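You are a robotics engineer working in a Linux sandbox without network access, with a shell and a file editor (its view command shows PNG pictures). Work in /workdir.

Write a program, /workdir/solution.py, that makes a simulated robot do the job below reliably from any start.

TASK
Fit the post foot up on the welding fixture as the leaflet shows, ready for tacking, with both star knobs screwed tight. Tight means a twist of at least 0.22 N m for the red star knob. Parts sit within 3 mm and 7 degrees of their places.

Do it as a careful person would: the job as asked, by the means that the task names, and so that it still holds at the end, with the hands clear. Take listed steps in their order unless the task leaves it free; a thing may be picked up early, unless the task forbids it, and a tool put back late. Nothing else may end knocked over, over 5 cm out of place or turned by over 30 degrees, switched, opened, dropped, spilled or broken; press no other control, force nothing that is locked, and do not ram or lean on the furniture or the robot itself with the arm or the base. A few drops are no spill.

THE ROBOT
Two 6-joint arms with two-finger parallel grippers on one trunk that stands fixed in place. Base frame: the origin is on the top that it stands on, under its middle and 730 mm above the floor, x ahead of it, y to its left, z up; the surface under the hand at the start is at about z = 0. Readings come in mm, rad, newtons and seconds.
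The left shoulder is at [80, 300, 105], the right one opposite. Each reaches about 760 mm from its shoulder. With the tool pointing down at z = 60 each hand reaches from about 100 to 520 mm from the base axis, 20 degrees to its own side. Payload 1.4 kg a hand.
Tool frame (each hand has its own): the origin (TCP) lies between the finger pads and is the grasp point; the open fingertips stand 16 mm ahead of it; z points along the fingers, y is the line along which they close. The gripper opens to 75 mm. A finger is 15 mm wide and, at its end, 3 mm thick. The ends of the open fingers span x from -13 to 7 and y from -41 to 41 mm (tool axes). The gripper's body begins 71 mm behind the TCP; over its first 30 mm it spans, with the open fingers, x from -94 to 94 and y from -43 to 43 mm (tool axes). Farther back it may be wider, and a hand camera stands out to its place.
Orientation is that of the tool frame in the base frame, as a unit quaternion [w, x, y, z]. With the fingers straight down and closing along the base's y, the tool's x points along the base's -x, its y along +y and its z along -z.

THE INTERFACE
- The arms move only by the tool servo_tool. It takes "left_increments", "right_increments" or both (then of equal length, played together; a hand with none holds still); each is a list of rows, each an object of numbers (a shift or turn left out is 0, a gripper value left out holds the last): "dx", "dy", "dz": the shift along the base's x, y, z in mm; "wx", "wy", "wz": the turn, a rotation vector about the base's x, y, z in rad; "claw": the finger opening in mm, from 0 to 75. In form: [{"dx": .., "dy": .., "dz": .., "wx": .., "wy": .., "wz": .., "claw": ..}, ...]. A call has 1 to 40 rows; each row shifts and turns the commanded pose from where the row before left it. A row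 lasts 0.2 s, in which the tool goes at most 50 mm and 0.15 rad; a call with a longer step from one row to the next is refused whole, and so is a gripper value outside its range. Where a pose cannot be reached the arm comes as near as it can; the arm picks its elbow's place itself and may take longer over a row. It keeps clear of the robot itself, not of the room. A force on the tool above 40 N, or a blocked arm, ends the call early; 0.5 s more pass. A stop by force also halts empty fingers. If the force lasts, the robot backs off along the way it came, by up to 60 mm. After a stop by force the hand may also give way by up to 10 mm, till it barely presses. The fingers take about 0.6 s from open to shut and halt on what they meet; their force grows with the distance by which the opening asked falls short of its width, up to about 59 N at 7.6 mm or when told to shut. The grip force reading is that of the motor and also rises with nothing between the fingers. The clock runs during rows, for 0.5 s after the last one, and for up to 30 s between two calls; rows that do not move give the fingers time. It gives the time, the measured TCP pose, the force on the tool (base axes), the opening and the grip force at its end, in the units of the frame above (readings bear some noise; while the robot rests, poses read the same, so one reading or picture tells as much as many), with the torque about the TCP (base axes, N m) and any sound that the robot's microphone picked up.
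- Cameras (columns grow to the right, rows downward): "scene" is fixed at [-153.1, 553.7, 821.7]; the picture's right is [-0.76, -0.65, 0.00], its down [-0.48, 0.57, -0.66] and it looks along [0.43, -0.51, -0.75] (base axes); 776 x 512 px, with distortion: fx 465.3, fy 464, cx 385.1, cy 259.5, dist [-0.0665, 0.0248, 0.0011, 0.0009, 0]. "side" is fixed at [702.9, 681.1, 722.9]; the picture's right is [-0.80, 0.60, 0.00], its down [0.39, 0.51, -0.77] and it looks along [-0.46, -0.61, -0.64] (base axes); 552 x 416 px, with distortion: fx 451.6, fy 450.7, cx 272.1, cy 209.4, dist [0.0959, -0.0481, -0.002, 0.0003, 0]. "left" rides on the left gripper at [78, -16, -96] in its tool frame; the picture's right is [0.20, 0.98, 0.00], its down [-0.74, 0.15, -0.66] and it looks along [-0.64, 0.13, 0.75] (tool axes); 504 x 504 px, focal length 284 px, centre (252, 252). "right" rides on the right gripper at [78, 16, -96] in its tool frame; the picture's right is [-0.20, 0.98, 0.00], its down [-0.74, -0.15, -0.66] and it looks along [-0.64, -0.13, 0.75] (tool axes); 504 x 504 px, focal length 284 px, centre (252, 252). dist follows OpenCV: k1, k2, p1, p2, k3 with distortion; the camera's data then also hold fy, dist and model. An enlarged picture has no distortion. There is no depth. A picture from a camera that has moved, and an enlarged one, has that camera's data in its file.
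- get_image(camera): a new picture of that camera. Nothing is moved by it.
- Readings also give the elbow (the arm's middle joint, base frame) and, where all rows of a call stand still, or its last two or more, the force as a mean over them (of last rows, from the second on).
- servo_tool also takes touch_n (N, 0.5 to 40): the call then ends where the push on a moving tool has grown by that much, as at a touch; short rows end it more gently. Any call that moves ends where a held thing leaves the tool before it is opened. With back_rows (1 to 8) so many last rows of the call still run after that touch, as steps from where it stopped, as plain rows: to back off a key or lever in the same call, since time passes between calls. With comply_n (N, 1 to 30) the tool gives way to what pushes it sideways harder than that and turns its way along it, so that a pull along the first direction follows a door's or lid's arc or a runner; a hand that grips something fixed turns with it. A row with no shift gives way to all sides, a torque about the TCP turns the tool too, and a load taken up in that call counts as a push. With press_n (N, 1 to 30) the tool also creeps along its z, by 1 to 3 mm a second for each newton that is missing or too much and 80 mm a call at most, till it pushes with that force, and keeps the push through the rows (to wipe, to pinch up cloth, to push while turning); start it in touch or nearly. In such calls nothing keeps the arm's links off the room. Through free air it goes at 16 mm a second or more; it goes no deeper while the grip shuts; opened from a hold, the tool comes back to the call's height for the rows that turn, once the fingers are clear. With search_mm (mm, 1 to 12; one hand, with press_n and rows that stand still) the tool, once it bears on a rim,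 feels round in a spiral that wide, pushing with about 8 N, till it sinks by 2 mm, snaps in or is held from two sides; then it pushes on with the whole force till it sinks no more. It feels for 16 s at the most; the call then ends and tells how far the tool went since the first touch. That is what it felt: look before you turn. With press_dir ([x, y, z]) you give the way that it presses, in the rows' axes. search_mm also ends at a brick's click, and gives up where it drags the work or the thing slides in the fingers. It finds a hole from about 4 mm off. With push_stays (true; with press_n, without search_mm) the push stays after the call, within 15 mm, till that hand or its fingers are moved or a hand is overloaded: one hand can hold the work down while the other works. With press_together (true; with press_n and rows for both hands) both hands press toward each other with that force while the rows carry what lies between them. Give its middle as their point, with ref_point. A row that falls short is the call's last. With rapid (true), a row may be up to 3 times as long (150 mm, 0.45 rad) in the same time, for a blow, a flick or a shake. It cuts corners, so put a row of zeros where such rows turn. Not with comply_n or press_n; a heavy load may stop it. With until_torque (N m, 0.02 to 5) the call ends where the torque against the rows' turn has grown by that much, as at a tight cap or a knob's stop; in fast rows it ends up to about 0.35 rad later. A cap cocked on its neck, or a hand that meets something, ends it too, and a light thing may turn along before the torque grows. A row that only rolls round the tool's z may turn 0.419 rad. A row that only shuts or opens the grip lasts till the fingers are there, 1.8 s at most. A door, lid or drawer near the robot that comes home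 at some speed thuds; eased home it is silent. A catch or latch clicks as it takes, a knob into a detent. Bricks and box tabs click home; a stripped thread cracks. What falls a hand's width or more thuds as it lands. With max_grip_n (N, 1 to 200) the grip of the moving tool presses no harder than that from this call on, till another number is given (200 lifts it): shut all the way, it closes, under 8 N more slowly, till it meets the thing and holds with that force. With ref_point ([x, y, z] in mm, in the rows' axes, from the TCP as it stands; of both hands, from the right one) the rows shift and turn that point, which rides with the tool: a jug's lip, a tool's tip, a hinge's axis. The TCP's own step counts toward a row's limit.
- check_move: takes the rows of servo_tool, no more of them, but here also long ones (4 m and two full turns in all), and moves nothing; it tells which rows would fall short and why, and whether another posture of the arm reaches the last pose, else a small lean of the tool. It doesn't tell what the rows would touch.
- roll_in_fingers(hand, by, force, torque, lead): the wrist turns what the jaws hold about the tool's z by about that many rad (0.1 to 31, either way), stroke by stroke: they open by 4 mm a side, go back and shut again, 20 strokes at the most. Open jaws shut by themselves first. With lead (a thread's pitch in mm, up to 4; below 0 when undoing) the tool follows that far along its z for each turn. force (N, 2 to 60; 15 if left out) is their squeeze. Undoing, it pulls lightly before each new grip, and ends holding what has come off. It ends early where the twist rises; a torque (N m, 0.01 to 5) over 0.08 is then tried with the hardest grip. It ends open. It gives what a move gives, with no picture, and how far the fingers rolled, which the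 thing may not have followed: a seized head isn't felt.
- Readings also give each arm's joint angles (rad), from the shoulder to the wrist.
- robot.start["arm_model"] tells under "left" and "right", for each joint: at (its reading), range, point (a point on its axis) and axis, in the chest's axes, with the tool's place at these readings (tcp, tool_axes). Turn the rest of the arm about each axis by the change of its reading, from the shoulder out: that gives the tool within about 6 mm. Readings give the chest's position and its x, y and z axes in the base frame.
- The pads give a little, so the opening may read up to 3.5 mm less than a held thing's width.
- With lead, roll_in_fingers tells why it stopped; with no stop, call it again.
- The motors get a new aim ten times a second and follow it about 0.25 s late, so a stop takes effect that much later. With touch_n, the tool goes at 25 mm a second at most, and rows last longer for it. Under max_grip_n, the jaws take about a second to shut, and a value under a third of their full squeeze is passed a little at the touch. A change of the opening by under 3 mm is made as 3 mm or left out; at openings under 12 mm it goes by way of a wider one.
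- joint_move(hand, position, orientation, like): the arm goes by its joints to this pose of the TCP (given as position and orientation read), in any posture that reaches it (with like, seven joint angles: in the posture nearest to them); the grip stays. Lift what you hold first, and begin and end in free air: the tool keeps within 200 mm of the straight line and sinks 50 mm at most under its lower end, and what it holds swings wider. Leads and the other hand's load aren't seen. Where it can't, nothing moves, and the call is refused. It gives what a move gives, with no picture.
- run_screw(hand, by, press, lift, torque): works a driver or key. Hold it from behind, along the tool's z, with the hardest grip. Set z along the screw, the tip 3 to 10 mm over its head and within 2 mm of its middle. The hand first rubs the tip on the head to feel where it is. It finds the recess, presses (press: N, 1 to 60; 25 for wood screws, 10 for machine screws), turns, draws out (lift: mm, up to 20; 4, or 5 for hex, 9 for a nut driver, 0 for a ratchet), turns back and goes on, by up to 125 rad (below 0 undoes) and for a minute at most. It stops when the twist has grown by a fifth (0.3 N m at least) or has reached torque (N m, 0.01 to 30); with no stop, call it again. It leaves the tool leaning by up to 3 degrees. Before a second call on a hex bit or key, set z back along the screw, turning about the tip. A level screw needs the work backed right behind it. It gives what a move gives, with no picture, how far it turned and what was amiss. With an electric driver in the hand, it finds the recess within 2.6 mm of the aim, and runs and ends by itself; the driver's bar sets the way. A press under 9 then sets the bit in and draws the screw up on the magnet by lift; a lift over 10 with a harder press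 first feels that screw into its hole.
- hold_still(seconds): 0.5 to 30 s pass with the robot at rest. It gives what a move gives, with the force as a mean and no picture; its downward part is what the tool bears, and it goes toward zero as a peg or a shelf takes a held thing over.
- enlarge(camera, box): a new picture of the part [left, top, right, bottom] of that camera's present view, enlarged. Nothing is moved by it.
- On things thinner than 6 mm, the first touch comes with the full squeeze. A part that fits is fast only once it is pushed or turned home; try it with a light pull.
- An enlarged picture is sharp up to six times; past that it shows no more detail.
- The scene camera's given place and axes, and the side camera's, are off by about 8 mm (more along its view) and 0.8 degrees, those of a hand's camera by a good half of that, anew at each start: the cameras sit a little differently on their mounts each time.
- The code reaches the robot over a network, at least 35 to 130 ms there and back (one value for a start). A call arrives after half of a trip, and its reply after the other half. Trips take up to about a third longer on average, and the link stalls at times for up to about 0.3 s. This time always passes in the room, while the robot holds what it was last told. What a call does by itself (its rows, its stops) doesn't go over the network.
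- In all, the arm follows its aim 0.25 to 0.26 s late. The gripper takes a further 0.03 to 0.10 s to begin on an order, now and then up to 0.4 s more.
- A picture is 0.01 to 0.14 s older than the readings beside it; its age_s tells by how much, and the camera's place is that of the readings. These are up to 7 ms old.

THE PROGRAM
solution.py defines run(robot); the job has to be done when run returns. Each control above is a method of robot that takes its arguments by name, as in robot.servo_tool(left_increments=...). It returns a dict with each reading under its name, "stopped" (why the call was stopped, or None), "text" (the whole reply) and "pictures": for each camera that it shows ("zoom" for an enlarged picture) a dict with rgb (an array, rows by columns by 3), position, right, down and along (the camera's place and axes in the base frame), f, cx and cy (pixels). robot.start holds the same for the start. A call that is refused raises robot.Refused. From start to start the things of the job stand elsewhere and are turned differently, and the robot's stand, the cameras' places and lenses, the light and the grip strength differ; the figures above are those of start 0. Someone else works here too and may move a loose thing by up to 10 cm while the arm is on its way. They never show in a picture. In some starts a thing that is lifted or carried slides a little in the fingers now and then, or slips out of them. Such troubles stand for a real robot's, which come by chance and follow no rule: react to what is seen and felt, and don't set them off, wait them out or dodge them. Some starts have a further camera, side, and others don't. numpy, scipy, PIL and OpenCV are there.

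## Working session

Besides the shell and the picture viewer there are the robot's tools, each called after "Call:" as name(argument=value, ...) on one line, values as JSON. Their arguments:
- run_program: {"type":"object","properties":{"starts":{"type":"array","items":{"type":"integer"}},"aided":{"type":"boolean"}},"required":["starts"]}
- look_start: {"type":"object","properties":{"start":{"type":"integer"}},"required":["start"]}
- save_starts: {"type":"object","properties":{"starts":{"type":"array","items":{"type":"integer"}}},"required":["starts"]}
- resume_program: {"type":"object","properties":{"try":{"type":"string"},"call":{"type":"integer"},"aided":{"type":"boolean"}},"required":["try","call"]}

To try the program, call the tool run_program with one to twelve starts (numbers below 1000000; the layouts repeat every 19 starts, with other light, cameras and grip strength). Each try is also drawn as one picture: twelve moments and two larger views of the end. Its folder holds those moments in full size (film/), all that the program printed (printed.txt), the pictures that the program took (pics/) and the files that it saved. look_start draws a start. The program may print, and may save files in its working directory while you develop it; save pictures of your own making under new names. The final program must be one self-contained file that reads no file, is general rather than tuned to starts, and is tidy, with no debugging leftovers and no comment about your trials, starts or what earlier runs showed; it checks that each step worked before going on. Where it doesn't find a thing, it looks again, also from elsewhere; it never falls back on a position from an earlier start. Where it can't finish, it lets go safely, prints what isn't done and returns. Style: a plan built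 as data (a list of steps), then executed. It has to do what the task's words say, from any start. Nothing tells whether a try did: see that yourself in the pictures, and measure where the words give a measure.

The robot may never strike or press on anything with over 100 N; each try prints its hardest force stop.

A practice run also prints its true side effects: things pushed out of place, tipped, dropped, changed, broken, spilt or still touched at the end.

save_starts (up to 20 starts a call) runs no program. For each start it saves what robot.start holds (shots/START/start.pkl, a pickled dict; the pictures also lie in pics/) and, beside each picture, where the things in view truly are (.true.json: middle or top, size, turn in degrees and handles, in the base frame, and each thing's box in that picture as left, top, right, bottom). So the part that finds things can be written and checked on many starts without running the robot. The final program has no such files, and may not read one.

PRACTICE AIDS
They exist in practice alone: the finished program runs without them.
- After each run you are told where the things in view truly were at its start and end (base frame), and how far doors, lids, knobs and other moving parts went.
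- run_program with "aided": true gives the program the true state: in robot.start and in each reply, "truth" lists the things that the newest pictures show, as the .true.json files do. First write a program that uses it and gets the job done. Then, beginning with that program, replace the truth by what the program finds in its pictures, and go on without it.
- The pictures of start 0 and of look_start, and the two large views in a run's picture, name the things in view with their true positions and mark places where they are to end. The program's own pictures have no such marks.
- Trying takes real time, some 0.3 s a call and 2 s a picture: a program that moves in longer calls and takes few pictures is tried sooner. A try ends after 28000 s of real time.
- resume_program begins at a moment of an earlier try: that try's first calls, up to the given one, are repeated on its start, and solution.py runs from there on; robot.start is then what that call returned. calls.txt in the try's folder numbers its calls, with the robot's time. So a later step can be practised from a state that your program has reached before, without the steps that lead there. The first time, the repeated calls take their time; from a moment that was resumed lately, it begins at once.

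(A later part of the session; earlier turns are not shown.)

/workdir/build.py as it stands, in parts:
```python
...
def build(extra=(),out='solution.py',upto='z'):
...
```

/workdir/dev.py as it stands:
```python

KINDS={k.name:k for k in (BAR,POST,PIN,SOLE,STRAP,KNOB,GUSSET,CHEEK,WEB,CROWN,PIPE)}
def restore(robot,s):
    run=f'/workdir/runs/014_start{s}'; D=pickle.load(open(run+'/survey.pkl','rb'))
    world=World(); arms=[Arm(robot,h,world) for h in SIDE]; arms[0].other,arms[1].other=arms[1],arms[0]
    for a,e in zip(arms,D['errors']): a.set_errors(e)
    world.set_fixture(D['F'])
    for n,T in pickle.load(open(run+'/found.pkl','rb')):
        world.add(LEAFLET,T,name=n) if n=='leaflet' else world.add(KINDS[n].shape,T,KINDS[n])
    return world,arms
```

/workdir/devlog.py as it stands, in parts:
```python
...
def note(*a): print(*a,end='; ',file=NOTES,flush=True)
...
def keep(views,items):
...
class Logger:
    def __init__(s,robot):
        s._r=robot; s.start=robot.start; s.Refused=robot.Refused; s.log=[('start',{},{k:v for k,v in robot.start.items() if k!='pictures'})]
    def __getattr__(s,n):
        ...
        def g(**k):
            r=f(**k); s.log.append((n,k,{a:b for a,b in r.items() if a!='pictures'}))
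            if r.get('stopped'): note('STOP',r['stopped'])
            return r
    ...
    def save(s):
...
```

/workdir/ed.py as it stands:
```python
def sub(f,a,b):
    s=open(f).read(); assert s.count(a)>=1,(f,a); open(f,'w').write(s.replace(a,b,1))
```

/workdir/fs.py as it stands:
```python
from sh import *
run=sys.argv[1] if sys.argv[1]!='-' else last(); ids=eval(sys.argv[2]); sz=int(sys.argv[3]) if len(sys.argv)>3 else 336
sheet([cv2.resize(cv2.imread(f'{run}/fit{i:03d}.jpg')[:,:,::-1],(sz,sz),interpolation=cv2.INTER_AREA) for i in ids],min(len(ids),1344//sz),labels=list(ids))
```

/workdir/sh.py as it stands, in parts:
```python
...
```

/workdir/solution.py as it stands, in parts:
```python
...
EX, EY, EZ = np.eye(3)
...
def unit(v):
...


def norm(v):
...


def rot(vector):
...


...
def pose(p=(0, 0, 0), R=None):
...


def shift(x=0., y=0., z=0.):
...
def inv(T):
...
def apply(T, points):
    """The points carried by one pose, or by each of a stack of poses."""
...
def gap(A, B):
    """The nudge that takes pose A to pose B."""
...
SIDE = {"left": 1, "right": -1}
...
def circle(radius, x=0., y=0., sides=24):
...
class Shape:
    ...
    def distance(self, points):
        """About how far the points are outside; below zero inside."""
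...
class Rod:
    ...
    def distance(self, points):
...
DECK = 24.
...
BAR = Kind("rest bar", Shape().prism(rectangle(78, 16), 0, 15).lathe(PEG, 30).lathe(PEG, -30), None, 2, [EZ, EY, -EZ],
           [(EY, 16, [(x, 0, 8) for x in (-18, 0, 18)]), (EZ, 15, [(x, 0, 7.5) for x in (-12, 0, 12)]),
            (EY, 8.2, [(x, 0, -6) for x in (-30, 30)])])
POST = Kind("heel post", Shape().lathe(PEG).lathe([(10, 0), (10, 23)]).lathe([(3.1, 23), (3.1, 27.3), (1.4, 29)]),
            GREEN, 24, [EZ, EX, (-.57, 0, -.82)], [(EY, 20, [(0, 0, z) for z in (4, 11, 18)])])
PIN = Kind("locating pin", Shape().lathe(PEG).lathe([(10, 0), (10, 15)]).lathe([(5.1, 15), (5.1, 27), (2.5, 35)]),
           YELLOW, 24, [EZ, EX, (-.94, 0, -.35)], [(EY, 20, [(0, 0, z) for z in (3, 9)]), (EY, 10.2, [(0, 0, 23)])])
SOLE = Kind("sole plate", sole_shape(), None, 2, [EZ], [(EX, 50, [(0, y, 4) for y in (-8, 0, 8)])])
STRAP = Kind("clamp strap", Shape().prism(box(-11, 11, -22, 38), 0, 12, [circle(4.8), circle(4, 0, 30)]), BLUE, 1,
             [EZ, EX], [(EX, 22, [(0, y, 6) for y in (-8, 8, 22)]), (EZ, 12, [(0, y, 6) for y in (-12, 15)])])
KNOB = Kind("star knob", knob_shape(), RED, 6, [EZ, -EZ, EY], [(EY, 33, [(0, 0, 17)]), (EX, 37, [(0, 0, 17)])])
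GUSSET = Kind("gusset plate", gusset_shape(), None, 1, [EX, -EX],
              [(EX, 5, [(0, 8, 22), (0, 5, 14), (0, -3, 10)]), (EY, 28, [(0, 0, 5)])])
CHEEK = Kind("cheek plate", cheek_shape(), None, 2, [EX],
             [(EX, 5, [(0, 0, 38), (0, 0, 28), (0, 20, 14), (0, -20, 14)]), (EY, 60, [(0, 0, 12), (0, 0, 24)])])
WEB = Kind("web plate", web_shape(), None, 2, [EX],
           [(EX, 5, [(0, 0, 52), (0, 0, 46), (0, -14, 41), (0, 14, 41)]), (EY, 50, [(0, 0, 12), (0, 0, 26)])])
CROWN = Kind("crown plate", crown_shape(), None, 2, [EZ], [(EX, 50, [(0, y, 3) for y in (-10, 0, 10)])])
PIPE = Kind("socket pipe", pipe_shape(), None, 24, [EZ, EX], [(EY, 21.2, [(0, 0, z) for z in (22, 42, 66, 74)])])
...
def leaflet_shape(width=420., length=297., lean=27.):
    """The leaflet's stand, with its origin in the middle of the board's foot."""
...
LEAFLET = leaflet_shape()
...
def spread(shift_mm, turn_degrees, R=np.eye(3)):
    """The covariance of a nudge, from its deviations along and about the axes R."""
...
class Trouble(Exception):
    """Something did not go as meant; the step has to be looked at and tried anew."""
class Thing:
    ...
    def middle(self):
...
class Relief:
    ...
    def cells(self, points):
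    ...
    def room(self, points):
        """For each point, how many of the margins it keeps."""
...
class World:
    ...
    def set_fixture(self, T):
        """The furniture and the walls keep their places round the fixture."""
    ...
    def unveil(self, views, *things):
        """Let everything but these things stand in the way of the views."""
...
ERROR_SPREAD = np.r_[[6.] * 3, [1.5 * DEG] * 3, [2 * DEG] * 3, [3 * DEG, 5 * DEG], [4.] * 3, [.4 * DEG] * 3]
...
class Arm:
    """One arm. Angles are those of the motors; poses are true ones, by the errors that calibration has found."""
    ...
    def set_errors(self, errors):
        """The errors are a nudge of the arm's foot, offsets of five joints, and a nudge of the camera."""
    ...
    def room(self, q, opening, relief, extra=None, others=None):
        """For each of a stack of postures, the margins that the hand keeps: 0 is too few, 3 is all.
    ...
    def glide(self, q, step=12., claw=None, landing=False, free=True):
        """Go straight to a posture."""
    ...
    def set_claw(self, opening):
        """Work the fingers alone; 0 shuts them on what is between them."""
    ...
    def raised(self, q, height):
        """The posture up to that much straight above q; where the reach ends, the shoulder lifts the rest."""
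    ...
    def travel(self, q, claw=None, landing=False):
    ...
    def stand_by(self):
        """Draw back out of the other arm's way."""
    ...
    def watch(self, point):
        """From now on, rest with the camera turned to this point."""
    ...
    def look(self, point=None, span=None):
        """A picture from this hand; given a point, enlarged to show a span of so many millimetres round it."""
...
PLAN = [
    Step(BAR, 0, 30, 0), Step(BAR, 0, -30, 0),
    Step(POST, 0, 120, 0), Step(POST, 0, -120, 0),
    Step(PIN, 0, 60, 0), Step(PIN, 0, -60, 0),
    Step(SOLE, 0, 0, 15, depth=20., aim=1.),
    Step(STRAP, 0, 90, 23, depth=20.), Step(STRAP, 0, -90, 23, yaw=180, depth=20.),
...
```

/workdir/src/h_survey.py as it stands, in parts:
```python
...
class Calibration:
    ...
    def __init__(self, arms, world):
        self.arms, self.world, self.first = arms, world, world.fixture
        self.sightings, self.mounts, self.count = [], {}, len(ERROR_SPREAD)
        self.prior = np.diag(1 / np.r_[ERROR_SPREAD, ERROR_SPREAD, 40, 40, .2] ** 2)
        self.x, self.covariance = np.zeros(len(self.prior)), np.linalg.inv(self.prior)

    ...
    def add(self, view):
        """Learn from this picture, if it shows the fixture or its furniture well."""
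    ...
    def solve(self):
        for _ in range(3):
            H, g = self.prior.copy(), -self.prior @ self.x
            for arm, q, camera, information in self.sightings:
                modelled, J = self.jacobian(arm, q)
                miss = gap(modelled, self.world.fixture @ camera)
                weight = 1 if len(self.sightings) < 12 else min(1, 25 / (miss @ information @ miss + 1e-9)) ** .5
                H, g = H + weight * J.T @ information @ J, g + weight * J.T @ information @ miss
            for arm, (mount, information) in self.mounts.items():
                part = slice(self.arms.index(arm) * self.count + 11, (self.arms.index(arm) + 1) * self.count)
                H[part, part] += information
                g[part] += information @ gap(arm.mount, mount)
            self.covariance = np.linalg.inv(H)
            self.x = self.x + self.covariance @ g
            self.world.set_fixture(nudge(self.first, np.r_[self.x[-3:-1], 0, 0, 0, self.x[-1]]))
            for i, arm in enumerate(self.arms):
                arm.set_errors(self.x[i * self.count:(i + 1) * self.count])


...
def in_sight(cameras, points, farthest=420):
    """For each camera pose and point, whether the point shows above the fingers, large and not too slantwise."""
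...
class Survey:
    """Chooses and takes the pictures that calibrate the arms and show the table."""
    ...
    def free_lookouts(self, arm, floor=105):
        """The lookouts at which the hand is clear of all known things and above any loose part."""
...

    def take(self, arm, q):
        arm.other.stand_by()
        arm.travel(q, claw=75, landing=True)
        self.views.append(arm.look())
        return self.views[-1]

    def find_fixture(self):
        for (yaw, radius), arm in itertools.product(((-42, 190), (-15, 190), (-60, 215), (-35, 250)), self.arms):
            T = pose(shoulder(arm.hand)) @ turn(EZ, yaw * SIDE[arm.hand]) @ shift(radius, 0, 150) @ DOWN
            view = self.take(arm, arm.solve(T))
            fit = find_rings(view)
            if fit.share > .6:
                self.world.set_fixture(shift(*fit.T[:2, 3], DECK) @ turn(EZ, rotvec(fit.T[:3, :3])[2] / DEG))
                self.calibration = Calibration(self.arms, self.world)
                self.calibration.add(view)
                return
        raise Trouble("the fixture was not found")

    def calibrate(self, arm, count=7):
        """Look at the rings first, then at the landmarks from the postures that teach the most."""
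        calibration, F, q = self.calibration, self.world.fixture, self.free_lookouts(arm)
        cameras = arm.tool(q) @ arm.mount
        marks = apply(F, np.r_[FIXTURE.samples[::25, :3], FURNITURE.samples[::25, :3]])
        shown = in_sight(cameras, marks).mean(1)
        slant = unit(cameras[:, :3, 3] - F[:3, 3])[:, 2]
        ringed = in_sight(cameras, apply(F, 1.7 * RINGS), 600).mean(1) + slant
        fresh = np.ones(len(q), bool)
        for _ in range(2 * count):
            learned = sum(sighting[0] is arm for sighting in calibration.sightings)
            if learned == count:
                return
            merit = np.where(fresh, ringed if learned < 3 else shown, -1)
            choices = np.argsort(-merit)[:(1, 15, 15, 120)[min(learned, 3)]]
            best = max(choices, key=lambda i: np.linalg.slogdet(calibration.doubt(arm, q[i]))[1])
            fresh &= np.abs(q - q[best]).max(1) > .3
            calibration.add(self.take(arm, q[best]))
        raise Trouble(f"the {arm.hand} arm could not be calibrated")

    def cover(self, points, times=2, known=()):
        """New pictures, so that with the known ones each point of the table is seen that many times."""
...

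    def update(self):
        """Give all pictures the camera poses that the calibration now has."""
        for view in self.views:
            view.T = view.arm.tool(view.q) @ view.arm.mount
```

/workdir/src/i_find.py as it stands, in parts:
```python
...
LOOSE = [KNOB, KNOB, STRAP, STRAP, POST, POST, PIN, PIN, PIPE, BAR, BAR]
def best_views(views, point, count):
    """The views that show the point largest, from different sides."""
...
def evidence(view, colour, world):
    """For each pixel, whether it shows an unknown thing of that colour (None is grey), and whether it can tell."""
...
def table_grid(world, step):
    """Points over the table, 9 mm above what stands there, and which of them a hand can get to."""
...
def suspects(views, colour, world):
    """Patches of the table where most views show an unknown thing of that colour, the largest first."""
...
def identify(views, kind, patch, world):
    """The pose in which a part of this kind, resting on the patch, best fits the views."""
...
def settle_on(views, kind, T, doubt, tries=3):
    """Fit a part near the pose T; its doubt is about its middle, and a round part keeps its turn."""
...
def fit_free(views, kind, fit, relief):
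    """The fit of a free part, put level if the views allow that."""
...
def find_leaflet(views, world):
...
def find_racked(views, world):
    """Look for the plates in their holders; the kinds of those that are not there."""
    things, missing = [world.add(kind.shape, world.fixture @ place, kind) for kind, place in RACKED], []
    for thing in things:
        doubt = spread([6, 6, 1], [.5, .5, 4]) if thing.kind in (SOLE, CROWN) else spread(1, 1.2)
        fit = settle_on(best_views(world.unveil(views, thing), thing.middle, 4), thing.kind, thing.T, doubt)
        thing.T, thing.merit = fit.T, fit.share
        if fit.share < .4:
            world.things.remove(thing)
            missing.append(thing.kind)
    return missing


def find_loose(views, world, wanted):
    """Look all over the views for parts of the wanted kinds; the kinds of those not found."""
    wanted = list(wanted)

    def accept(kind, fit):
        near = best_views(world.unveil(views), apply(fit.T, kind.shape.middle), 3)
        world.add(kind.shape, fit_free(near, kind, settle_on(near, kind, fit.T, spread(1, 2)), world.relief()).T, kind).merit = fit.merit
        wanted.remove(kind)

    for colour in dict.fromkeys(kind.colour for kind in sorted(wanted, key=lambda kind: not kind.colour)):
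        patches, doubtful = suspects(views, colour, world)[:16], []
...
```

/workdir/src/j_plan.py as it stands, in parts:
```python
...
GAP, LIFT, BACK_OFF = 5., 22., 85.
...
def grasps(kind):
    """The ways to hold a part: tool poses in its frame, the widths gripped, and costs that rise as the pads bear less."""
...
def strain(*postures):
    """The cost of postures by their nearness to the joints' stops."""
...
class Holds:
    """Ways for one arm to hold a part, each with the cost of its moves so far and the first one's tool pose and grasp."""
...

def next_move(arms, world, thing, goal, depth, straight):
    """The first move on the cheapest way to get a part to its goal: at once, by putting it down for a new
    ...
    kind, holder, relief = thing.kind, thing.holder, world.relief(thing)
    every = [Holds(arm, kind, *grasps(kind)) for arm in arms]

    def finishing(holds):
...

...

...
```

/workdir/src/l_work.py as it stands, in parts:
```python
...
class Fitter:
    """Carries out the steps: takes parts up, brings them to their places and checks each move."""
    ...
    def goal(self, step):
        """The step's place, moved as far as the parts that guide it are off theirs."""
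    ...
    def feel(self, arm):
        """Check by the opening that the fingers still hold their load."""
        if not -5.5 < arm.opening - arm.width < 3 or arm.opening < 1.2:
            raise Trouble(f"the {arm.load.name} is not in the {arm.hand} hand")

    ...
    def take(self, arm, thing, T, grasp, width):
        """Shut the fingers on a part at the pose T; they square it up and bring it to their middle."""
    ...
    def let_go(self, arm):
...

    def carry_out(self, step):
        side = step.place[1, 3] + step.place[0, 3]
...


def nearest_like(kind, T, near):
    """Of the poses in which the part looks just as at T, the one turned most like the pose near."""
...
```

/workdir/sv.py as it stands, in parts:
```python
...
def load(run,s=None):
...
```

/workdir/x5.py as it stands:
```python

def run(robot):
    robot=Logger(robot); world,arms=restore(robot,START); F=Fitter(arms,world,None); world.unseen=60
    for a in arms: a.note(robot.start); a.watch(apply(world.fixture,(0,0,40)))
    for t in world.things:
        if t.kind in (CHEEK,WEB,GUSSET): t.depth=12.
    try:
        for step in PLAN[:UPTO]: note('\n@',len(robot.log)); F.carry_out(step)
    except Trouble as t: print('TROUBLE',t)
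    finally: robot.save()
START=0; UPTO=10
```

```bash
cd /workdir && python3 - <<'EOF'
from ed import sub
# --- survey: remove unused mounts, add explore/search
sub('src/h_survey.py',"self.sightings, self.mounts, self.count = [], {}, len(ERROR_SPREAD)","self.sightings, self.count = [], len(ERROR_SPREAD)")
sub('src/h_survey.py',"""            for arm, (mount, information) in self.mounts.items():
                part = slice(self.arms.index(arm) * self.count + 11, (self.arms.index(arm) + 1) * self.count)
                H[part, part] += information
                g[part] += information @ gap(arm.mount, mount)
""","")
sub('src/h_survey.py',"""    def take(self, arm, q):
        arm.other.stand_by()
        arm.travel(q, claw=75, landing=True)
        self.views.append(arm.look())
        return self.views[-1]
""","""    def take(self, arm, q, point=None, span=None):
        arm.other.stand_by()
        arm.travel(q, claw=75, landing=True)
        return arm.look(point, span)
""")
sub('src/h_survey.py',"""                self.calibration.add(view)
                return
""","""                self.learn(view)
                return
""")
sub('src/h_survey.py',"""            calibration.add(self.take(arm, q[best]))
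""","""            self.learn(self.take(arm, q[best]))
""")
sub('src/h_survey.py',"""    def update(self):
        \"\"\"Give all pictures the camera poses that the calibration now has.\"\"\"
        for view in self.views:
            view.T = view.arm.tool(view.q) @ view.arm.mount
""","""    def learn(self, *views):
        \"\"\"Keep the pictures, calibrate with them and give all kept ones their new camera poses.\"\"\"
        for view in views:
            self.views.append(view)
            self.calibration.add(view)
        for view in self.views:
            view.T = view.arm.tool(view.q) @ view.arm.mount

    def table(self, step=25.):
        points, usable = table_grid(self.world, step)
        return points[usable]

    def explore(self):
        \"\"\"Calibrate the arms and find the fixture, the leaflet and the parts.\"\"\"
        world = self.world
        self.find_fixture()
        guess = world.add(leaflet_shape(720), world.fixture @ shift(190, -20, -DECK), name="leaflet")
        for arm in self.arms:
            self.calibrate(arm)
        self.learn(*self.cover(self.table(), 2, self.views))
        world.things.remove(guess)
        world.add(LEAFLET, find_leaflet(self.views, world).T, name="leaflet")
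        self.learn(*self.cover(self.table(), 2, self.views))
        missing = find_racked(self.views, world)
        if not find_loose(self.views, world, missing + LOOSE, self.close_ups):
            world.unseen = 60.
        for arm in self.arms:
            arm.watch(apply(world.fixture, (0, 0, 40)))

    def close_ups(self, point, count=2):
        \"\"\"Enlarged pictures of one place from different sides.\"\"\"
        choices = [(arm, q) for arm in self.arms for q in self.free_lookouts(arm)]
        cameras = np.array([arm.tool(q) @ arm.mount for arm, q in choices])
        around = point + np.c_[circle(45, sides=6), np.zeros(6)]
        sights, views = unit(cameras[:, :3, 3] - point), []
        worth = in_sight(cameras, around, 520).mean(1) ** 2 * (1.2 - np.abs(sights[:, 2] - .85)) ** 2
        for _ in range(count):
            best = int(np.argmax(worth))
            if worth[best] > .1:
                views.append(self.take(*choices[best], point, 150))
            worth *= np.clip(np.linalg.norm(sights - sights[best], axis=1) * 1.6, 0, 1)
        return views

    def search(self, kind, near=None):
        \"\"\"Look for a part round a place, then farther and farther from it.\"\"\"
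        points, views = self.table(), []
        for radius in (999, 999) if near is None else (130, 260, 999):
            area = points if near is None else points[np.linalg.norm((points - near)[:, :2], axis=1) < radius]
            views += self.cover(area, 2 if near is not None or not views else 4, views)
            if not find_loose(views, self.world, [kind], self.close_ups, near):
                return self.world.things[-1]
        raise Trouble(f"no {kind.name} was found")
""")
sub('src/i_find.py',"""        thing.T, thing.merit = fit.T, fit.share
""","""        thing.T, thing.depth, thing.merit = fit.T, 12. * (thing.kind not in (SOLE, CROWN)), fit.share
""")
s=open('src/i_find.py').read()
i=s.index('def find_loose')
s=s[:i]+'''def find_loose(views, world, wanted, close_ups, near=None):
    """Look all over the views for parts of the wanted kinds, and closer where in doubt; the kinds not found."""
    wanted = list(wanted)

    def candidates(views, patch):
        kinds = [kind for kind in dict.fromkeys(wanted) if kind.colour == colour]
        return sorted(((identify(world.unveil(views), kind, patch, world), kind) for kind in kinds), key=lambda pair: -pair[0].merit)

    def accept(views, fit, kind):
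        best = best_views(world.unveil(views), apply(fit.T, kind.shape.middle), 3)
        world.add(kind.shape, fit_free(best, kind, settle_on(best, kind, fit.T, spread(1, 2)), world.relief()).T, kind).merit = fit.merit
        wanted.remove(kind)

    def needed():
        return any(kind.colour == colour for kind in wanted)

    for colour in dict.fromkeys(kind.colour for kind in sorted(wanted, key=lambda kind: not kind.colour)):
        patches, doubtful = suspects(views, colour, world)[:24], []
        if near is not None:
            patches.sort(key=lambda patch: norm(patch.mean(0) - near) / len(patch) ** .3)
        while patches and needed():
            patch = patches.pop(0)
            fit, kind = candidates(views, patch)[0]
            if VERBOSE: print(kind.name, len(patch), patch.mean(0).round(), round(fit.share, 2), round(fit.merit, 2), fit.T[:3,2].round(1), fit.T[:3,3].round())
            if fit.merit > (.45 if colour else .66):
                accept(views, fit, kind)
                rest = patch[kind.shape.distance(apply(inv(fit.T), patch)) > 12]
                patches += [rest] * (20 < len(rest) < len(patch))
            else:
                doubtful.append((fit.merit, patch))
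        for merit, patch in sorted(doubtful, key=lambda pair: -pair[0])[:6]:
            closer = close_ups(patch.mean(0)) if needed() and merit > 0 else []
            for view in closer:
                view.odd = evidence(view, colour, world)
            if closer:
                fit, kind = candidates(closer, patch)[0]
                note("closer", kind.name, patch.mean(0).round(), round(merit, 2), round(fit.share, 2), round(fit.merit, 2))
                keep(closer, [(kind.shape, fit.T)])
                if fit.merit > (.35 if colour else .5):
                    accept(closer, fit, kind)
    return wanted
VERBOSE = 0
'''
open('src/i_find.py','w').write(s)
s=open('src/l_work.py').read()
i=s.index('    def carry_out'); j=s.index('def nearest_like')
s=s[:i]+'''    def set_down(self, thing):
        """Lay the load on a free spot of the table just as it is held."""
        arm, relief = thing.holder, self.world.relief()
        tool, spots = arm.tool(arm.aim), self.survey.table()
        low = apply(tool @ inv(arm.grasp), thing.shape.corners)[:, 2].min()
        spots = spots[relief.wide.ravel()[relief.cells(spots)] < 12]
        tools = np.array([pose((x, y, tool[2, 3] - low + 3), rot(EZ * yaw) @ tool[:3, :3]) for x, y, _ in spots for yaw in (0, -.6, .6)])
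        q = arm.solve(tools)
        cost = strain(q, arm.solve(shift(z=LIFT) @ tools)) + np.linalg.norm(tools[:, :2, 3] - (250, 0), axis=1) / 100
        for i in np.argsort(cost)[:40]:
            if np.isfinite(cost[i]) and arm.room(q[i:i + 1], arm.width + 2 * GAP, relief)[0]:
                arm.travel(q[i], landing=True)
                self.let_go(arm)
                arm.glide(arm.raised(arm.aim, 50), 7.)
                return
        raise Trouble(f"there is no room to put the {thing.name} down")

    def holds(self, arm):
        return -5.5 < arm.opening - arm.width < 3 and arm.opening > 1.2

    def recover(self, thing, let_go):
        """After a trouble: free the hands and find out where the part now is."""
        if thing.holder and self.holds(thing.holder):
            if not let_go:
                return thing
            self.set_down(thing)
        for arm in self.arms:
            if arm.load:
                self.let_go(arm)
            elif arm.opening < 60 and np.abs(arm.aim - arm.rest).max() > .1:
                arm.set_claw(max(arm.opening + 2 * GAP, 14))
        self.world.things.remove(thing)
        for arm in self.arms:
            if arm.tool()[2, 3] < 130:
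                arm.glide(arm.raised(arm.aim, 50), 7.)
        return self.survey.search(thing.kind, thing.middle)

    def carry_out(self, step):
        """Bring a part of the step's kind to its place, trying anew after each trouble."""
        side, thing, failures = step.place[1, 3] + step.place[0, 3], None, 0
        while not (thing and thing.step):
            try:
                if thing not in self.world.things:
                    free = [thing for thing in self.world.things if thing.kind is step.kind and not thing.step]
                    thing = max(free, key=lambda thing: (thing.middle[1] + .1 * thing.middle[0]) * side) if free else self.survey.search(step.kind)
                move = next_move(self.arms, self.world, thing, self.goal(step), step.depth, bool(step.twist), failures)
                if not np.isfinite(move.cost):
                    raise Trouble(f"there is no way to move the {thing.name}")
                note("\\n" + move.action, thing.name, move.arm.hand, round(move.cost, 1))
                getattr(self, move.action)(thing, move, step)
            except Trouble as trouble:
                note("\\nTROUBLE", trouble)
                failures += 1
                if failures > 6:
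                    raise
                if thing in self.world.things:
                    thing = self.recover(thing, failures % 2 == 0)


'''+s[j:]
open('src/l_work.py','w').write(s)
sub('src/l_work.py',"""        if not -5.5 < arm.opening - arm.width < 3 or arm.opening < 1.2:
            raise Trouble(f"the {arm.load.name}""","""        if not self.holds(arm):
            raise Trouble(f"the {arm.load.name}""")
sub('src/j_plan.py',"def next_move(arms, world, thing, goal, depth, straight):","def next_move(arms, world, thing, goal, depth, straight, failures=0):")
sub('src/j_plan.py',"""    every = [Holds(arm, kind, *grasps(kind)) for arm in arms]
""","""    G, width, cost = grasps(kind)
    every = [Holds(arm, kind, G, width, cost + np.random.default_rng(failures).uniform(0, max(failures - 1, 0), len(G))) for arm in arms]
""")
open('src/m_main.py','w').write('''

def run(robot):
    world = World()
    arms = [Arm(robot, hand, world) for hand in SIDE]
    arms[0].other, arms[1].other = arms[1], arms[0]
    survey = Survey(arms, world)
    fitter = Fitter(arms, world, survey)
    try:
        survey.explore()
        for step in PLAN:
            fitter.carry_out(step)
    except Trouble as trouble:
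        print("Stopped:", trouble)
    for arm in arms:
        arm.stand_by()
''')
open('dev.py','w').write('''
import time,os,traceback
KINDS={k.name:k for k in (BAR,POST,PIN,SOLE,STRAP,KNOB,GUSSET,CHEEK,WEB,CROWN,PIPE)}
def restore014(world,arms,s):
    run=f'/workdir/runs/014_start{s}'; D=pickle.load(open(run+'/survey.pkl','rb'))
    for a,e in zip(arms,D['errors']): a.set_errors(e)
    world.set_fixture(D['F'])
    for n,T in pickle.load(open(run+'/found.pkl','rb')):
        t=world.add(LEAFLET,T,name=n) if n=='leaflet' else world.add(KINDS[n].shape,T,KINDS[n])
        if t.kind in (CHEEK,WEB,GUSSET): t.depth=12.
    world.unseen=60
    for a in arms: a.watch(apply(world.fixture,(0,0,40)))
def snapshot(world,arms):
    return dict(F=world.fixture,unseen=world.unseen,arms=[(a.errors,a.command,a.rest) for a in arms],
      things=[(t.name,t.T,t.depth,t.step and PLAN.index(t.step)) for t in world.things if t.kind or t.name=='leaflet'])
def restore(world,arms,S):
    world.set_fixture(S['F']); world.unseen=S['unseen']
    for a,(e,c,r) in zip(arms,S['arms']): a.set_errors(e); a.command=c; a.rest=r
    for n,T,d,s in S['things']:
        t=world.add(LEAFLET,T,name=n) if n=='leaflet' else world.add(KINDS[n].shape,T,KINDS[n])
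        t.depth=d; t.step=None if s is None else PLAN[s]
def save_views(V,name):
    pickle.dump([dict(png=cv2.imencode('.png',v.rgb)[1],f=v.f,c=v.centre,T=v.T,hand=v.arm.hand,q=v.q,oq=v.other_q,op=v.opening,oop=v.other_opening) for v in V],open(name,'wb'))
def run(robot):
    robot=Logger(robot); world=World(); arms=[Arm(robot,h,world) for h in SIDE]; arms[0].other,arms[1].other=arms[1],arms[0]
    survey=Survey(arms,world); fitter=Fitter(arms,world,survey); CK={}; base=0; first=0
    try:
        if RESUME and RESUME[0].startswith('014'): restore014(world,arms,int(RESUME[0].split('start')[1])); base=RESUME[1]
        elif RESUME:
            base,S=pickle.load(open(f'/workdir/runs/{RESUME[0]}/ckpt.pkl','rb'))[RESUME[1]]; first=RESUME[1]; restore(world,arms,S)
        else:
            try: survey.explore()
            finally: save_views(survey.views,'views.pkl')
            note('found',[(t.name.split()[-1],round(float(t.merit),2)) for t in world.things if t.kind in LOOSE],len(survey.views),round(time.process_time()))
        for i,step in list(enumerate(PLAN))[first:UPTO]:
            CK[i]=(base+len(robot.log)-1,snapshot(world,arms)); pickle.dump(CK,open('ckpt.pkl','wb'))
            note(f'\\n@{i} call {CK[i][0]} t {robot.log[-1][2]["clock"]:.0f}'); fitter.carry_out(step)
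        CK[UPTO]=(base+len(robot.log)-1,snapshot(world,arms)); pickle.dump(CK,open('ckpt.pkl','wb'))
        note(f'\\n@{UPTO} call {CK[UPTO][0]} t {robot.log[-1][2]["clock"]:.0f}')
        for arm in arms: arm.stand_by()
    except Trouble as t: print('TROUBLE',t)
    except Exception: print(traceback.format_exc()[-900:])
    finally: robot.save()
''')
open('mk.sh','w').write('''#!/bin/bash
# mk.sh UPTO [try stepindex]
if [ -n "$2" ]; then echo "RESUME=('$2',$3); UPTO=$1" > opt.py; else echo "RESUME=None; UPTO=$1" > opt.py; fi
python3 build.py z devlog.py dev.py opt.py && python3 -c "
import solution,pickle
if solution.RESUME and not solution.RESUME[0].startswith('014'): print('call',pickle.load(open('runs/$2/ckpt.pkl','rb'))[${3:-0}][0])"; rm -f notes.txt
''')
EOF
chmod +x mk.sh; ./mk.sh 11 014_start0 96
```

```text
(no output)
```

Call:
resume_program(try="014_start0", call=96, aided=true)

```text
start 0: the program ran to its end; ended at 391 s after 18 calls; force stops 0; side effects: none; picture: runs/020_start0/film.png
truly, at the start (base frame, mm): slotted sole plate middle [420.0, -320.0, 18.0], turned -90.0 degrees; crown plate middle [420.0, -460.0, 17.0], turned -90.0 degrees; socket pipe middle [402.0, -62.0, 43.0], turned -85.0 degrees; rest bar middle [190.0, 440.0, 14.0], turned -87.0 degrees; locating pin middle [576.0, 173.0, 24.0], turned -176.0 degrees; heel post middle [397.0, 32.0, 21.0], turned 91.0 degrees; clamp strap middle [485.0, 299.0, 6.0], turned -63.0 degrees; gusset plate middle [272.0, -479.0, 31.0], turned -90.0 degrees; cheek plate middle [272.0, -330.0, 40.0], turned -90.0 degrees; web plate middle [272.0, -408.0, 36.0], turned -90.0 degrees; rest bar middle [99.0, 24.0, 14.0], turned 115.0 degrees; locating pin middle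 [150.0, 321.0, 24.0], turned 100.0 degrees; heel post middle [364.0, 427.0, 21.0], turned 104.0 degrees; clamp strap middle [163.0, 111.0, 6.0], turned -154.0 degrees; gusset plate middle [328.0, -479.0, 31.0], turned -90.0 degrees; cheek plate middle [328.0, -330.0, 40.0], turned -90.0 degrees
truly, at the end (base frame, mm): slotted sole plate middle [420.0, -320.0, 18.0], turned -90.0 degrees; crown plate middle [420.0, -460.0, 17.0], turned -90.0 degrees; socket pipe middle [402.0, -62.0, 43.0], turned -85.0 degrees; rest bar middle [305.0, -35.0, 25.0], turned -90.0 degrees; locating pin middle [576.0, 173.0, 24.0], turned -176.0 degrees; heel post middle [397.0, 32.0, 21.0], turned 91.0 degrees; clamp strap middle [485.0, 299.0, 6.0], turned -63.0 degrees; gusset plate middle [272.0, -479.0, 31.0], turned -90.0 degrees; cheek plate middle [272.0, -330.0, 40.0], turned -90.0 degrees; web plate middle [272.0, -408.0, 36.0], turned -90.0 degrees; rest bar middle [99.0, 24.0, 14.0], turned 115.0 degrees; locating pin middle [150.0, 321.0, 24.0], turned 100.0 degrees; heel post middle [364.0, 427.0, 21.0], turned 104.0 degrees; clamp strap middle [163.0, 111.0, 6.0], turned -154.0 degrees; gusset plate middle [328.0, -479.0, 31.0], turned -90.0 degrees; cheek plate middle [328.0, -330.0, 40.0], turned -90.0 degrees
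Traceback (most recent call last):
  File "solution.py", line 2099, in run
    note(f'\n@{i} call {CK[i][0]} t {robot.log[-1][2]["clock"]:.0f}'); fitter.carry_out(step)
                                     ~~~~~~~~~~~~~~~~^^^^^^^^^
KeyError: 'clock'
```

```bash
cd /workdir && python3 -c "
import pickle
L=pickle.load(open('runs/020_start0/log.pkl','rb')); print(L[1][2].keys()); print(L[-1][2].keys()); print(L[-1][2]['text'][:300])"; cat runs/020_start0/notes.txt; tail -2 runs/020_start0/calls.txt
```

```text
dict_keys(['stopped', 'text', 'clock', 'left_position', 'left_orientation', 'left_contact_force', 'left_moment', 'left_gripper_width', 'left_finger_force', 'left_joint angles', 'left_elbow', 'right_position', 'right_orientation', 'right_contact_force', 'right_moment', 'right_gripper_width', 'right_finger_force', 'right_joint angles', 'right_elbow', "right joints allow a turn about the tool's z of", 'chest position', 'chest axes', 'truth'])
dict_keys(['stopped', 'text', '3.32 times; it has an f, cx and cy of its own', 'truth'])
3.32 times; it has an f, cx and cy of its own

@0 call 96 t 340; 
pick rest bar left 1.5; seen 0.6 449 [1.6 0.0 -0.0 0.0 0.0 0.9]; #0; grip -0.3 [-0.9 0.6 -0.8 -0.2 -0.1 0.2]; 
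seat rest bar left 0.2; bear 0.79 2453; bear 0.84 3414; load 0.43 575 [1.1 -0.2 2.3 -0.3 -1.1 -0.1]; #1; #2; off [-1.07  2.59  0.67] 2.67; off [-1.02  0.16  1.59] 1.02; off [0.04 0.11 3.14] 0.14; in [-0.1  0.5 -4.1] [-0.9  0.2 -2. ]; down 0.5 [ 0.9 -0.4 -1.7]; bear 0.8 2486; bear 0.83 3534; sits 0.65 [-0.4 0.0 -1.5 1.0 0.2 0.4]; #3; #4; 113 390.5 s enlarge
114 390.7 s enlarge
```

```bash
cd /workdir && python3 - <<'EOF'
from ed import sub
sub('devlog.py',"s._r=robot;","s.clock=0; s._r=robot;")
sub('devlog.py',"            if r.get('stopped')","            s.clock=r.get('clock',s.clock)\n            if r.get('stopped')")
s=open('dev.py').read().replace('{robot.log[-1][2]["clock"]:.0f}','{robot.clock:.0f}'); open('dev.py','w').write(s)
EOF
./mk.sh 11 014_start0 96
```

```text
(no output)
```

Call:
resume_program(try="014_start0", call=96, aided=true)

```text
start 0: the program ran to its end; ended at 1153 s after 230 calls; force stops 0; side effects: none; picture: runs/021_start0/film.png
truly, at the start (base frame, mm): slotted sole plate middle [420.0, -320.0, 18.0], turned -90.0 degrees; crown plate middle [420.0, -460.0, 17.0], turned -90.0 degrees; socket pipe middle [402.0, -62.0, 43.0], turned -85.0 degrees; rest bar middle [190.0, 440.0, 14.0], turned -87.0 degrees; locating pin middle [576.0, 173.0, 24.0], turned -176.0 degrees; heel post middle [397.0, 32.0, 21.0], turned 91.0 degrees; clamp strap middle [485.0, 299.0, 6.0], turned -63.0 degrees; gusset plate middle [272.0, -479.0, 31.0], turned -90.0 degrees; cheek plate middle [272.0, -330.0, 40.0], turned -90.0 degrees; web plate middle [272.0, -408.0, 36.0], turned -90.0 degrees; rest bar middle [99.0, 24.0, 14.0], turned 115.0 degrees; locating pin middle [150.0, 321.0, 24.0], turned 100.0 degrees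; heel post middle [364.0, 427.0, 21.0], turned 104.0 degrees; clamp strap middle [163.0, 111.0, 6.0], turned -154.0 degrees; gusset plate middle [328.0, -479.0, 31.0], turned -90.0 degrees; cheek plate middle [328.0, -330.0, 40.0], turned -90.0 degrees
truly, at the end (base frame, mm): slotted sole plate middle [431.0, -263.0, 18.0], turned -84.0 degrees; crown plate middle [420.0, -460.0, 17.0], turned -90.0 degrees; socket pipe middle [402.0, -62.0, 43.0], turned -85.0 degrees; rest bar middle [305.0, -35.0, 25.0], turned -90.0 degrees; locating pin middle [305.0, -125.0, 35.0], turned -102.0 degrees; heel post middle [305.0, -185.0, 32.0], turned -180.0 degrees; clamp strap middle [485.0, 299.0, 6.0], turned -63.0 degrees; gusset plate middle [272.0, -479.0, 31.0], turned -90.0 degrees; cheek plate middle [272.0, -330.0, 40.0], turned -90.0 degrees; web plate middle [272.0, -408.0, 36.0], turned -90.0 degrees; rest bar middle [305.0, -95.0, 25.0], turned -90.0 degrees; locating pin middle [305.0, -5.0, 35.0], turned -65.0 degrees; heel post middle [305.0, 55.0, 32.0], turned -16.0 degrees; clamp strap middle [163.0, 111.0, 6.0], turned -154.0 degrees; gusset plate middle [328.0, -479.0, 31.0], turned -90.0 degrees; cheek plate middle [328.0, -330.0, 40.0], turned -90.0 degrees
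TROUBLE no sole plate was found
```

```bash
cd /workdir && cat runs/021_start0/notes.txt | sed 's/bear [0-9.]* [0-9]*; //g' | cut -c1-520
```

```text
@0 call 96 t 0; 
pick rest bar left 1.5; seen 0.65 487 [1.0 -0.1 0.0 -0.0 0.0 1.1]; #0; grip -0.3 [-0.8 -0.2 -0.1 -0.1 -0.3 0.3]; 
seat rest bar left 0.2; load 0.43 571 [0.0 -0.2 -0.6 -0.4 -0.1 0.4]; #1; #2; off [-0.79  2.88  1.76] 3.03; off [-1.34  0.26  3.67] 1.34; off [-0.02 -0.43  2.38] 0.47; in [ 0.6  0.4 -2.8] [-0.8  0.  -1.9]; down -1.2 [-0.8  0.7 -1.6]; sits 0.64 [-0.5 0.2 -1.4 1.4 0.2 0.7]; #3; #4; 
@1 call 114 t 390; 
pick rest bar left 1.8; seen 0.51 572 [-0.8 -0.2 0.0 -0.0 -0.0 0.5]; #5; grip -0.3 [0.5 -2.0 -1.5 0.4 0.1 0.1]; 
seat rest bar left 0.4; load 0.62 576 [-3.9 0.9 9.9 0.5 -0.3 -0.3]; #6; #7; off [ -5.39   2.21 -10.98] 5.41; off [-2.3   1.87 -0.52] 2.31; off [-0.01 -1.2   4.03] 1.32; in [ 0.4 -0.3 -4. ] [ 0.2 -1.1 -0.7]; down -3.5 [ 0.1  0.9 -2.2]; sits 0.59 [-0.3 0.4 -1.6 0.5 0.2 0.6]; #8; #9; 
@2 call 133 t 453; 
pick heel post left 1.3; seen 0.7 519 [1.3 0.5 -0.0 0.0 -0.0 0.0]; #10; grip -1.1 [-1.2 -0.6 1.3 -0.1 -0.0 -0.0]; 
seat heel post left 0.2; load 0.41 239 [0.0 -0.3 -0.8 0.6 0.4 -0.1]; #11; #12; off [0.64 3.32 7.52] 3.33; off [ 0.3  -0.34  3.77] 0.34; in [ 1.2 -1.4 -0.4] [0.4 0.6 1.3]; load 0.43 255 [-0.3 -0.1 0.3 0.3 -0.3 -0.1]; #13; #14; off [-1.33 -1.14  4.52] 1.35; off [-0.09  0.26  3.76] 0.27; in [ 0.2 -0.6 -5.2] [0.1 0.9 0.3]; down -1.7 [-0.4  0.5 -1.4]; sits 0.64 [-0.2 0.6 -0.8 0.6 0.3 -0.0]; #15; #16; 
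@3 call 155 t 518; 
pick heel post right 1.8; seen 0.71 460 [0.8 0.4 0.0 0.0 -0.0 -0.0]; #17; grip -1.1 [0.8 -0.2 2.2 0.2 0.3 0.1]; 
seat heel post right 0.2; load 0.46 232 [-0.8 -0.4 -0.8 0.1 -0.3 -0.0]; #18; #19; off [-1.61  2.14 14.06] 2.15; off [ 0.85 -1.05  4.08] 1.06; off [ 0.95 -0.14  4.58] 0.96; in [ 0.2  0.9 -5. ] [ 1.2  0.8 -0.6]; down -1.8 [-1.7  0.  -1.2]; sits 0.7 [0.2 -0.3 -0.8 0.1 0.0 -0.0]; #20; #21; 
@4 call 174 t 580; 
pick locating pin left 2.1; seen 0.7 481 [0.2 -0.0 -0.0 0.0 0.0 -0.0]; #22; grip -1.4 [0.3 -0.2 -0.2 -0.1 -0.1 0.3]; 
seat locating pin left 0.3; load 0.61 340 [0.6 -0.3 -1.7 -0.3 -0.4 0.0]; #23; #24; off [-1.79  1.53  5.81] 1.8; off [0.09 0.49 3.4 ] 0.49; in [ 1.8 -1.5  0.4] [-0.4  0.7  0.3]; load 0.62 336 [0.1 -0.1 -0.0 0.2 0.1 0.0]; #25; #26; off [-0.16 -1.24  5.16] 1.24; off [-0.78 -0.47  1.06] 0.78; off [ 0.88 -0.54  4.51] 0.88; in [ 0.6 -0.1 -4.3] [ 1.  -1.  -0.8]; down -0.0 [-0.8  0.9 -0.7]; sits 0.67 [-0.3 0.4 -1.0 0.4 -0.1 -0.0]; #27; #28; 
@5 call 197 t 648; 
pick locating pin left 4.5; seen 0.74 369 [-0.9 1.1 0.0 -0.0 0.0 -0.0]; #29; grip -1.4 [-1.2 -0.1 0.9 -0.1 -0.1 0.1]; 
seat locating pin left 0.8; load 0.65 313 [2.6 -0.2 -1.6 -0.2 -0.0 -0.1]; #30; #31; off [ 0.95  3.76 10.1 ] 3.76; off [ 0.97 -1.    4.42] 1.0; off [0.52 0.82 1.69] 0.83; in [-0.2 -0.1 -5.3] [ 0.3 -0.1 -1.6]; down 1.5 [ 0.1 -0.8 -0.6]; sits 0.85 [0.2 -0.1 -1.0 0.2 0.1 0.0]; #32; #33; 
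@6 call 217 t 719; 
pick sole plate right 1.3; seen 0.76 1185 [0.6 1.7 -0.4 0.2 0.2 0.6]; #34; grip 0.0 [0.3 -0.7 -2.0 0.0 -0.1 -0.1]; 
seat sole plate right 0.2; STOP stopped in row 11 (right hand): the held thing left the tool; the commanded pose is now the measured one; 
TROUBLE the right arm was stopped: stopped in row 11 (right hand): the held thing left the tool; the commanded pose is now the measured one; closer sole plate [ 439. -269.   12.] 0.61 0.55 0.38; #35; #36; closer sole plate [ 406. -411.   17.] 0.2 0.28 0.05; #37; #38; closer sole plate [ 434. -279.   13.] 0.4 0.49 0.33; #39; #40; closer sole plate [ 601. -307.    9.] 0.03 0.11 -0.44; #41; #42; closer sole plate [ 431. -277.   14.] 0.42 0.46 0.28; #43; #44; 
```

View /workdir/runs/021_start0/film.png

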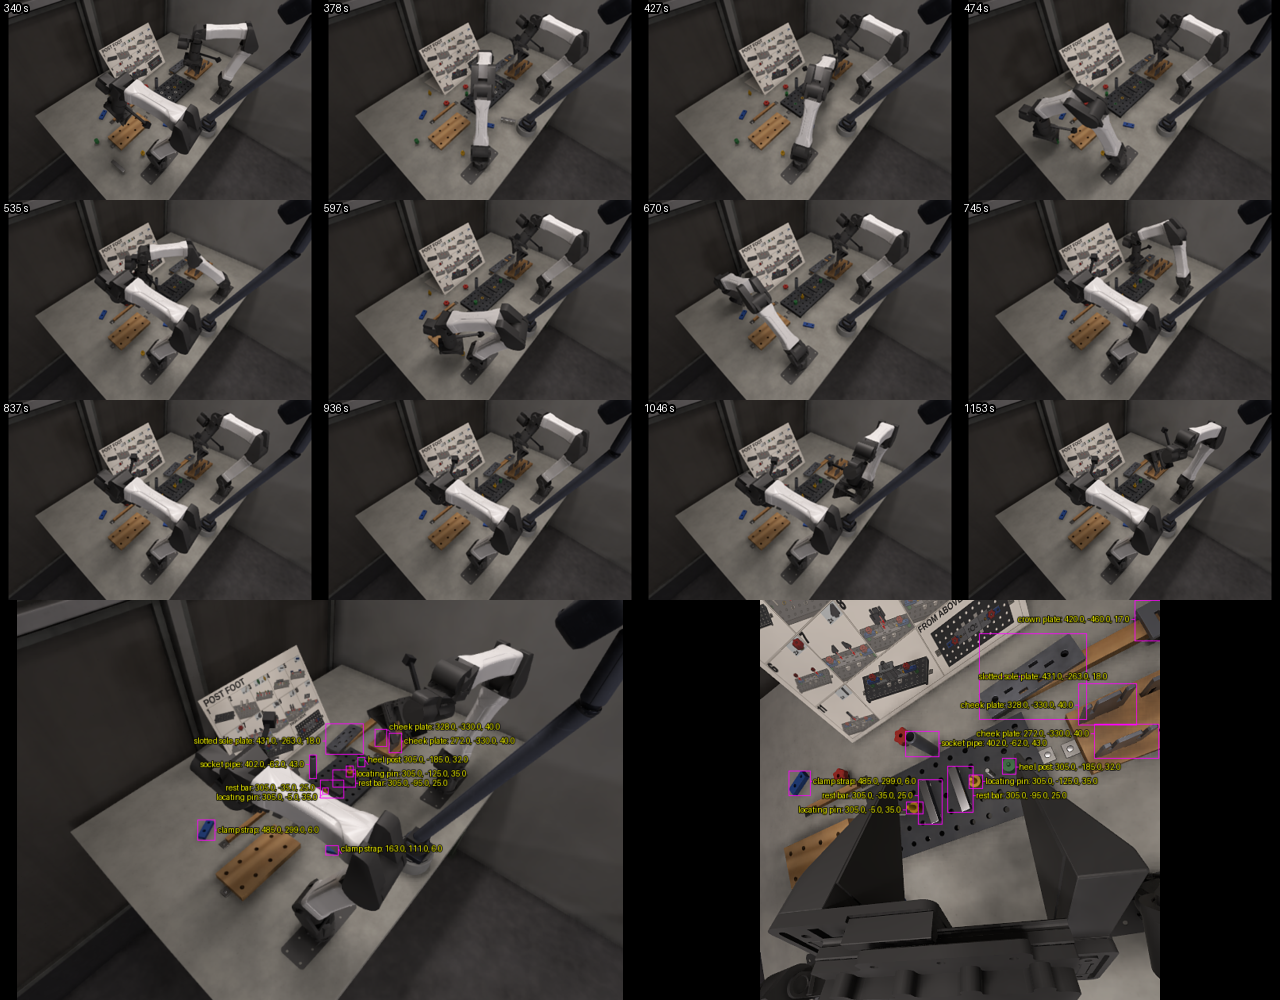

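```bash
cd /workdir && python3 fs.py - "[35,36,39,40,1,2,11,12]"; cat dbg.py | head -40
```

```text
from core import *
from sh import *
np.set_printoptions(linewidth=200,suppress=True)
def draw(view,items,scale=1.,gamma=.7,crop=None):
    im=(255*(view.rgb/255.)**gamma).astype(np.uint8)
    if scale!=1: im=cv2.resize(im,None,fx=scale,fy=scale,interpolation=cv2.INTER_CUBIC)
    allp=[]
    for it in items:
        g,T=it[:2]; g=[(g,np.eye(4))] if isinstance(g,Shape) else g
        o=Outline(view,g,T,5000)
        if not len(o.points): continue
        uv,n,l=o.project(T); off,w=view.peaks(uv,n,2); hit=(w*np.exp(-.5*(off/1.2)**2)).max(1); allp.append(uv)
        for p,h in zip((uv+.5)*scale-.5,hit): cv2.circle(im,tuple(int(x) for x in np.round(p*16)),9,(it[2] if len(it)>2 else (0,255,0)) if h>.4 else (255,0,255),-1,cv2.LINE_AA,4)
    if crop and allp:
        p=np.concatenate(allp); c=(p.min(0)+p.max(0))/2*scale
        im=cv2.getRectSubPix(im,(crop,crop),tuple(float(int(x))+.5 for x in c))
    return im
def fmt(d): return str(np.r_[d[:3],np.degrees(d[3:])].round(2))
def fitdims(make,dims,free,obs,rounds=(4,3,2,2),sd=1.5):
    """obs: list of (view,T,cov). Fits named dims and each pose."""
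    dims=dict(dims); Ts=[o[1] for o in obs]; d0=dict(dims)
    for reach in rounds:
        sh=make(**dims); var=[make(**{**dims,k:dims[k]+1e-3}) for k in free]
        n=len(free); N=n+6*len(obs); rows=[]
        for i,(v,T0,cov,*rest) in enumerate(obs):
            T=Ts[i]; eye=apply(inv(T),v.eye); E=sh.edges(eye)
            keep=v.sees(apply(T,E[:,:3]+.35*E[:,6:9]),[(sh,T,0.)]+v.blockers)
            o=Outline.__new__(Outline); o.view=v;o.points=E[keep,:3];o.steps=E[keep,3:6];o.stride=1
            uv,nr,l=o.project(T); J=np.zeros((len(uv),N)); J[:,n+6*i:n+6*i+6]=o.jacobian(T,nr)
            for k,s2 in enumerate(var):
                E2=s2.edges(eye)
                if len(E2)==len(E): J[:,k]=dot(v.pixels(apply(T,E2[keep,:3]))-uv,nr)/1e-3
            rows.append((J,l,*v.peaks(uv,nr,reach)))
        J,l,off,w=(np.concatenate(x) for x in zip(*rows))
        P=np.zeros((N,N));pull=np.zeros(N);P[:n,:n]=np.eye(n)/sd**2; pull[:n]=[d0[k]-dims[k] for k in free]
        for i,(v,T0,cov,*rest) in enumerate(obs):
            s=slice(n+6*i,n+6*i+6);P[s,s]=np.linalg.inv(cov);pull[s]=gap(Ts[i],rest[0] if rest else T0)
        d=np.zeros(N)
        for width in np.geomspace(reach/2,max(.7,reach/4),6):
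            miss=off-(J@d)[:,None]; lk=w*np.exp(-.5*(miss/width)**2)
```

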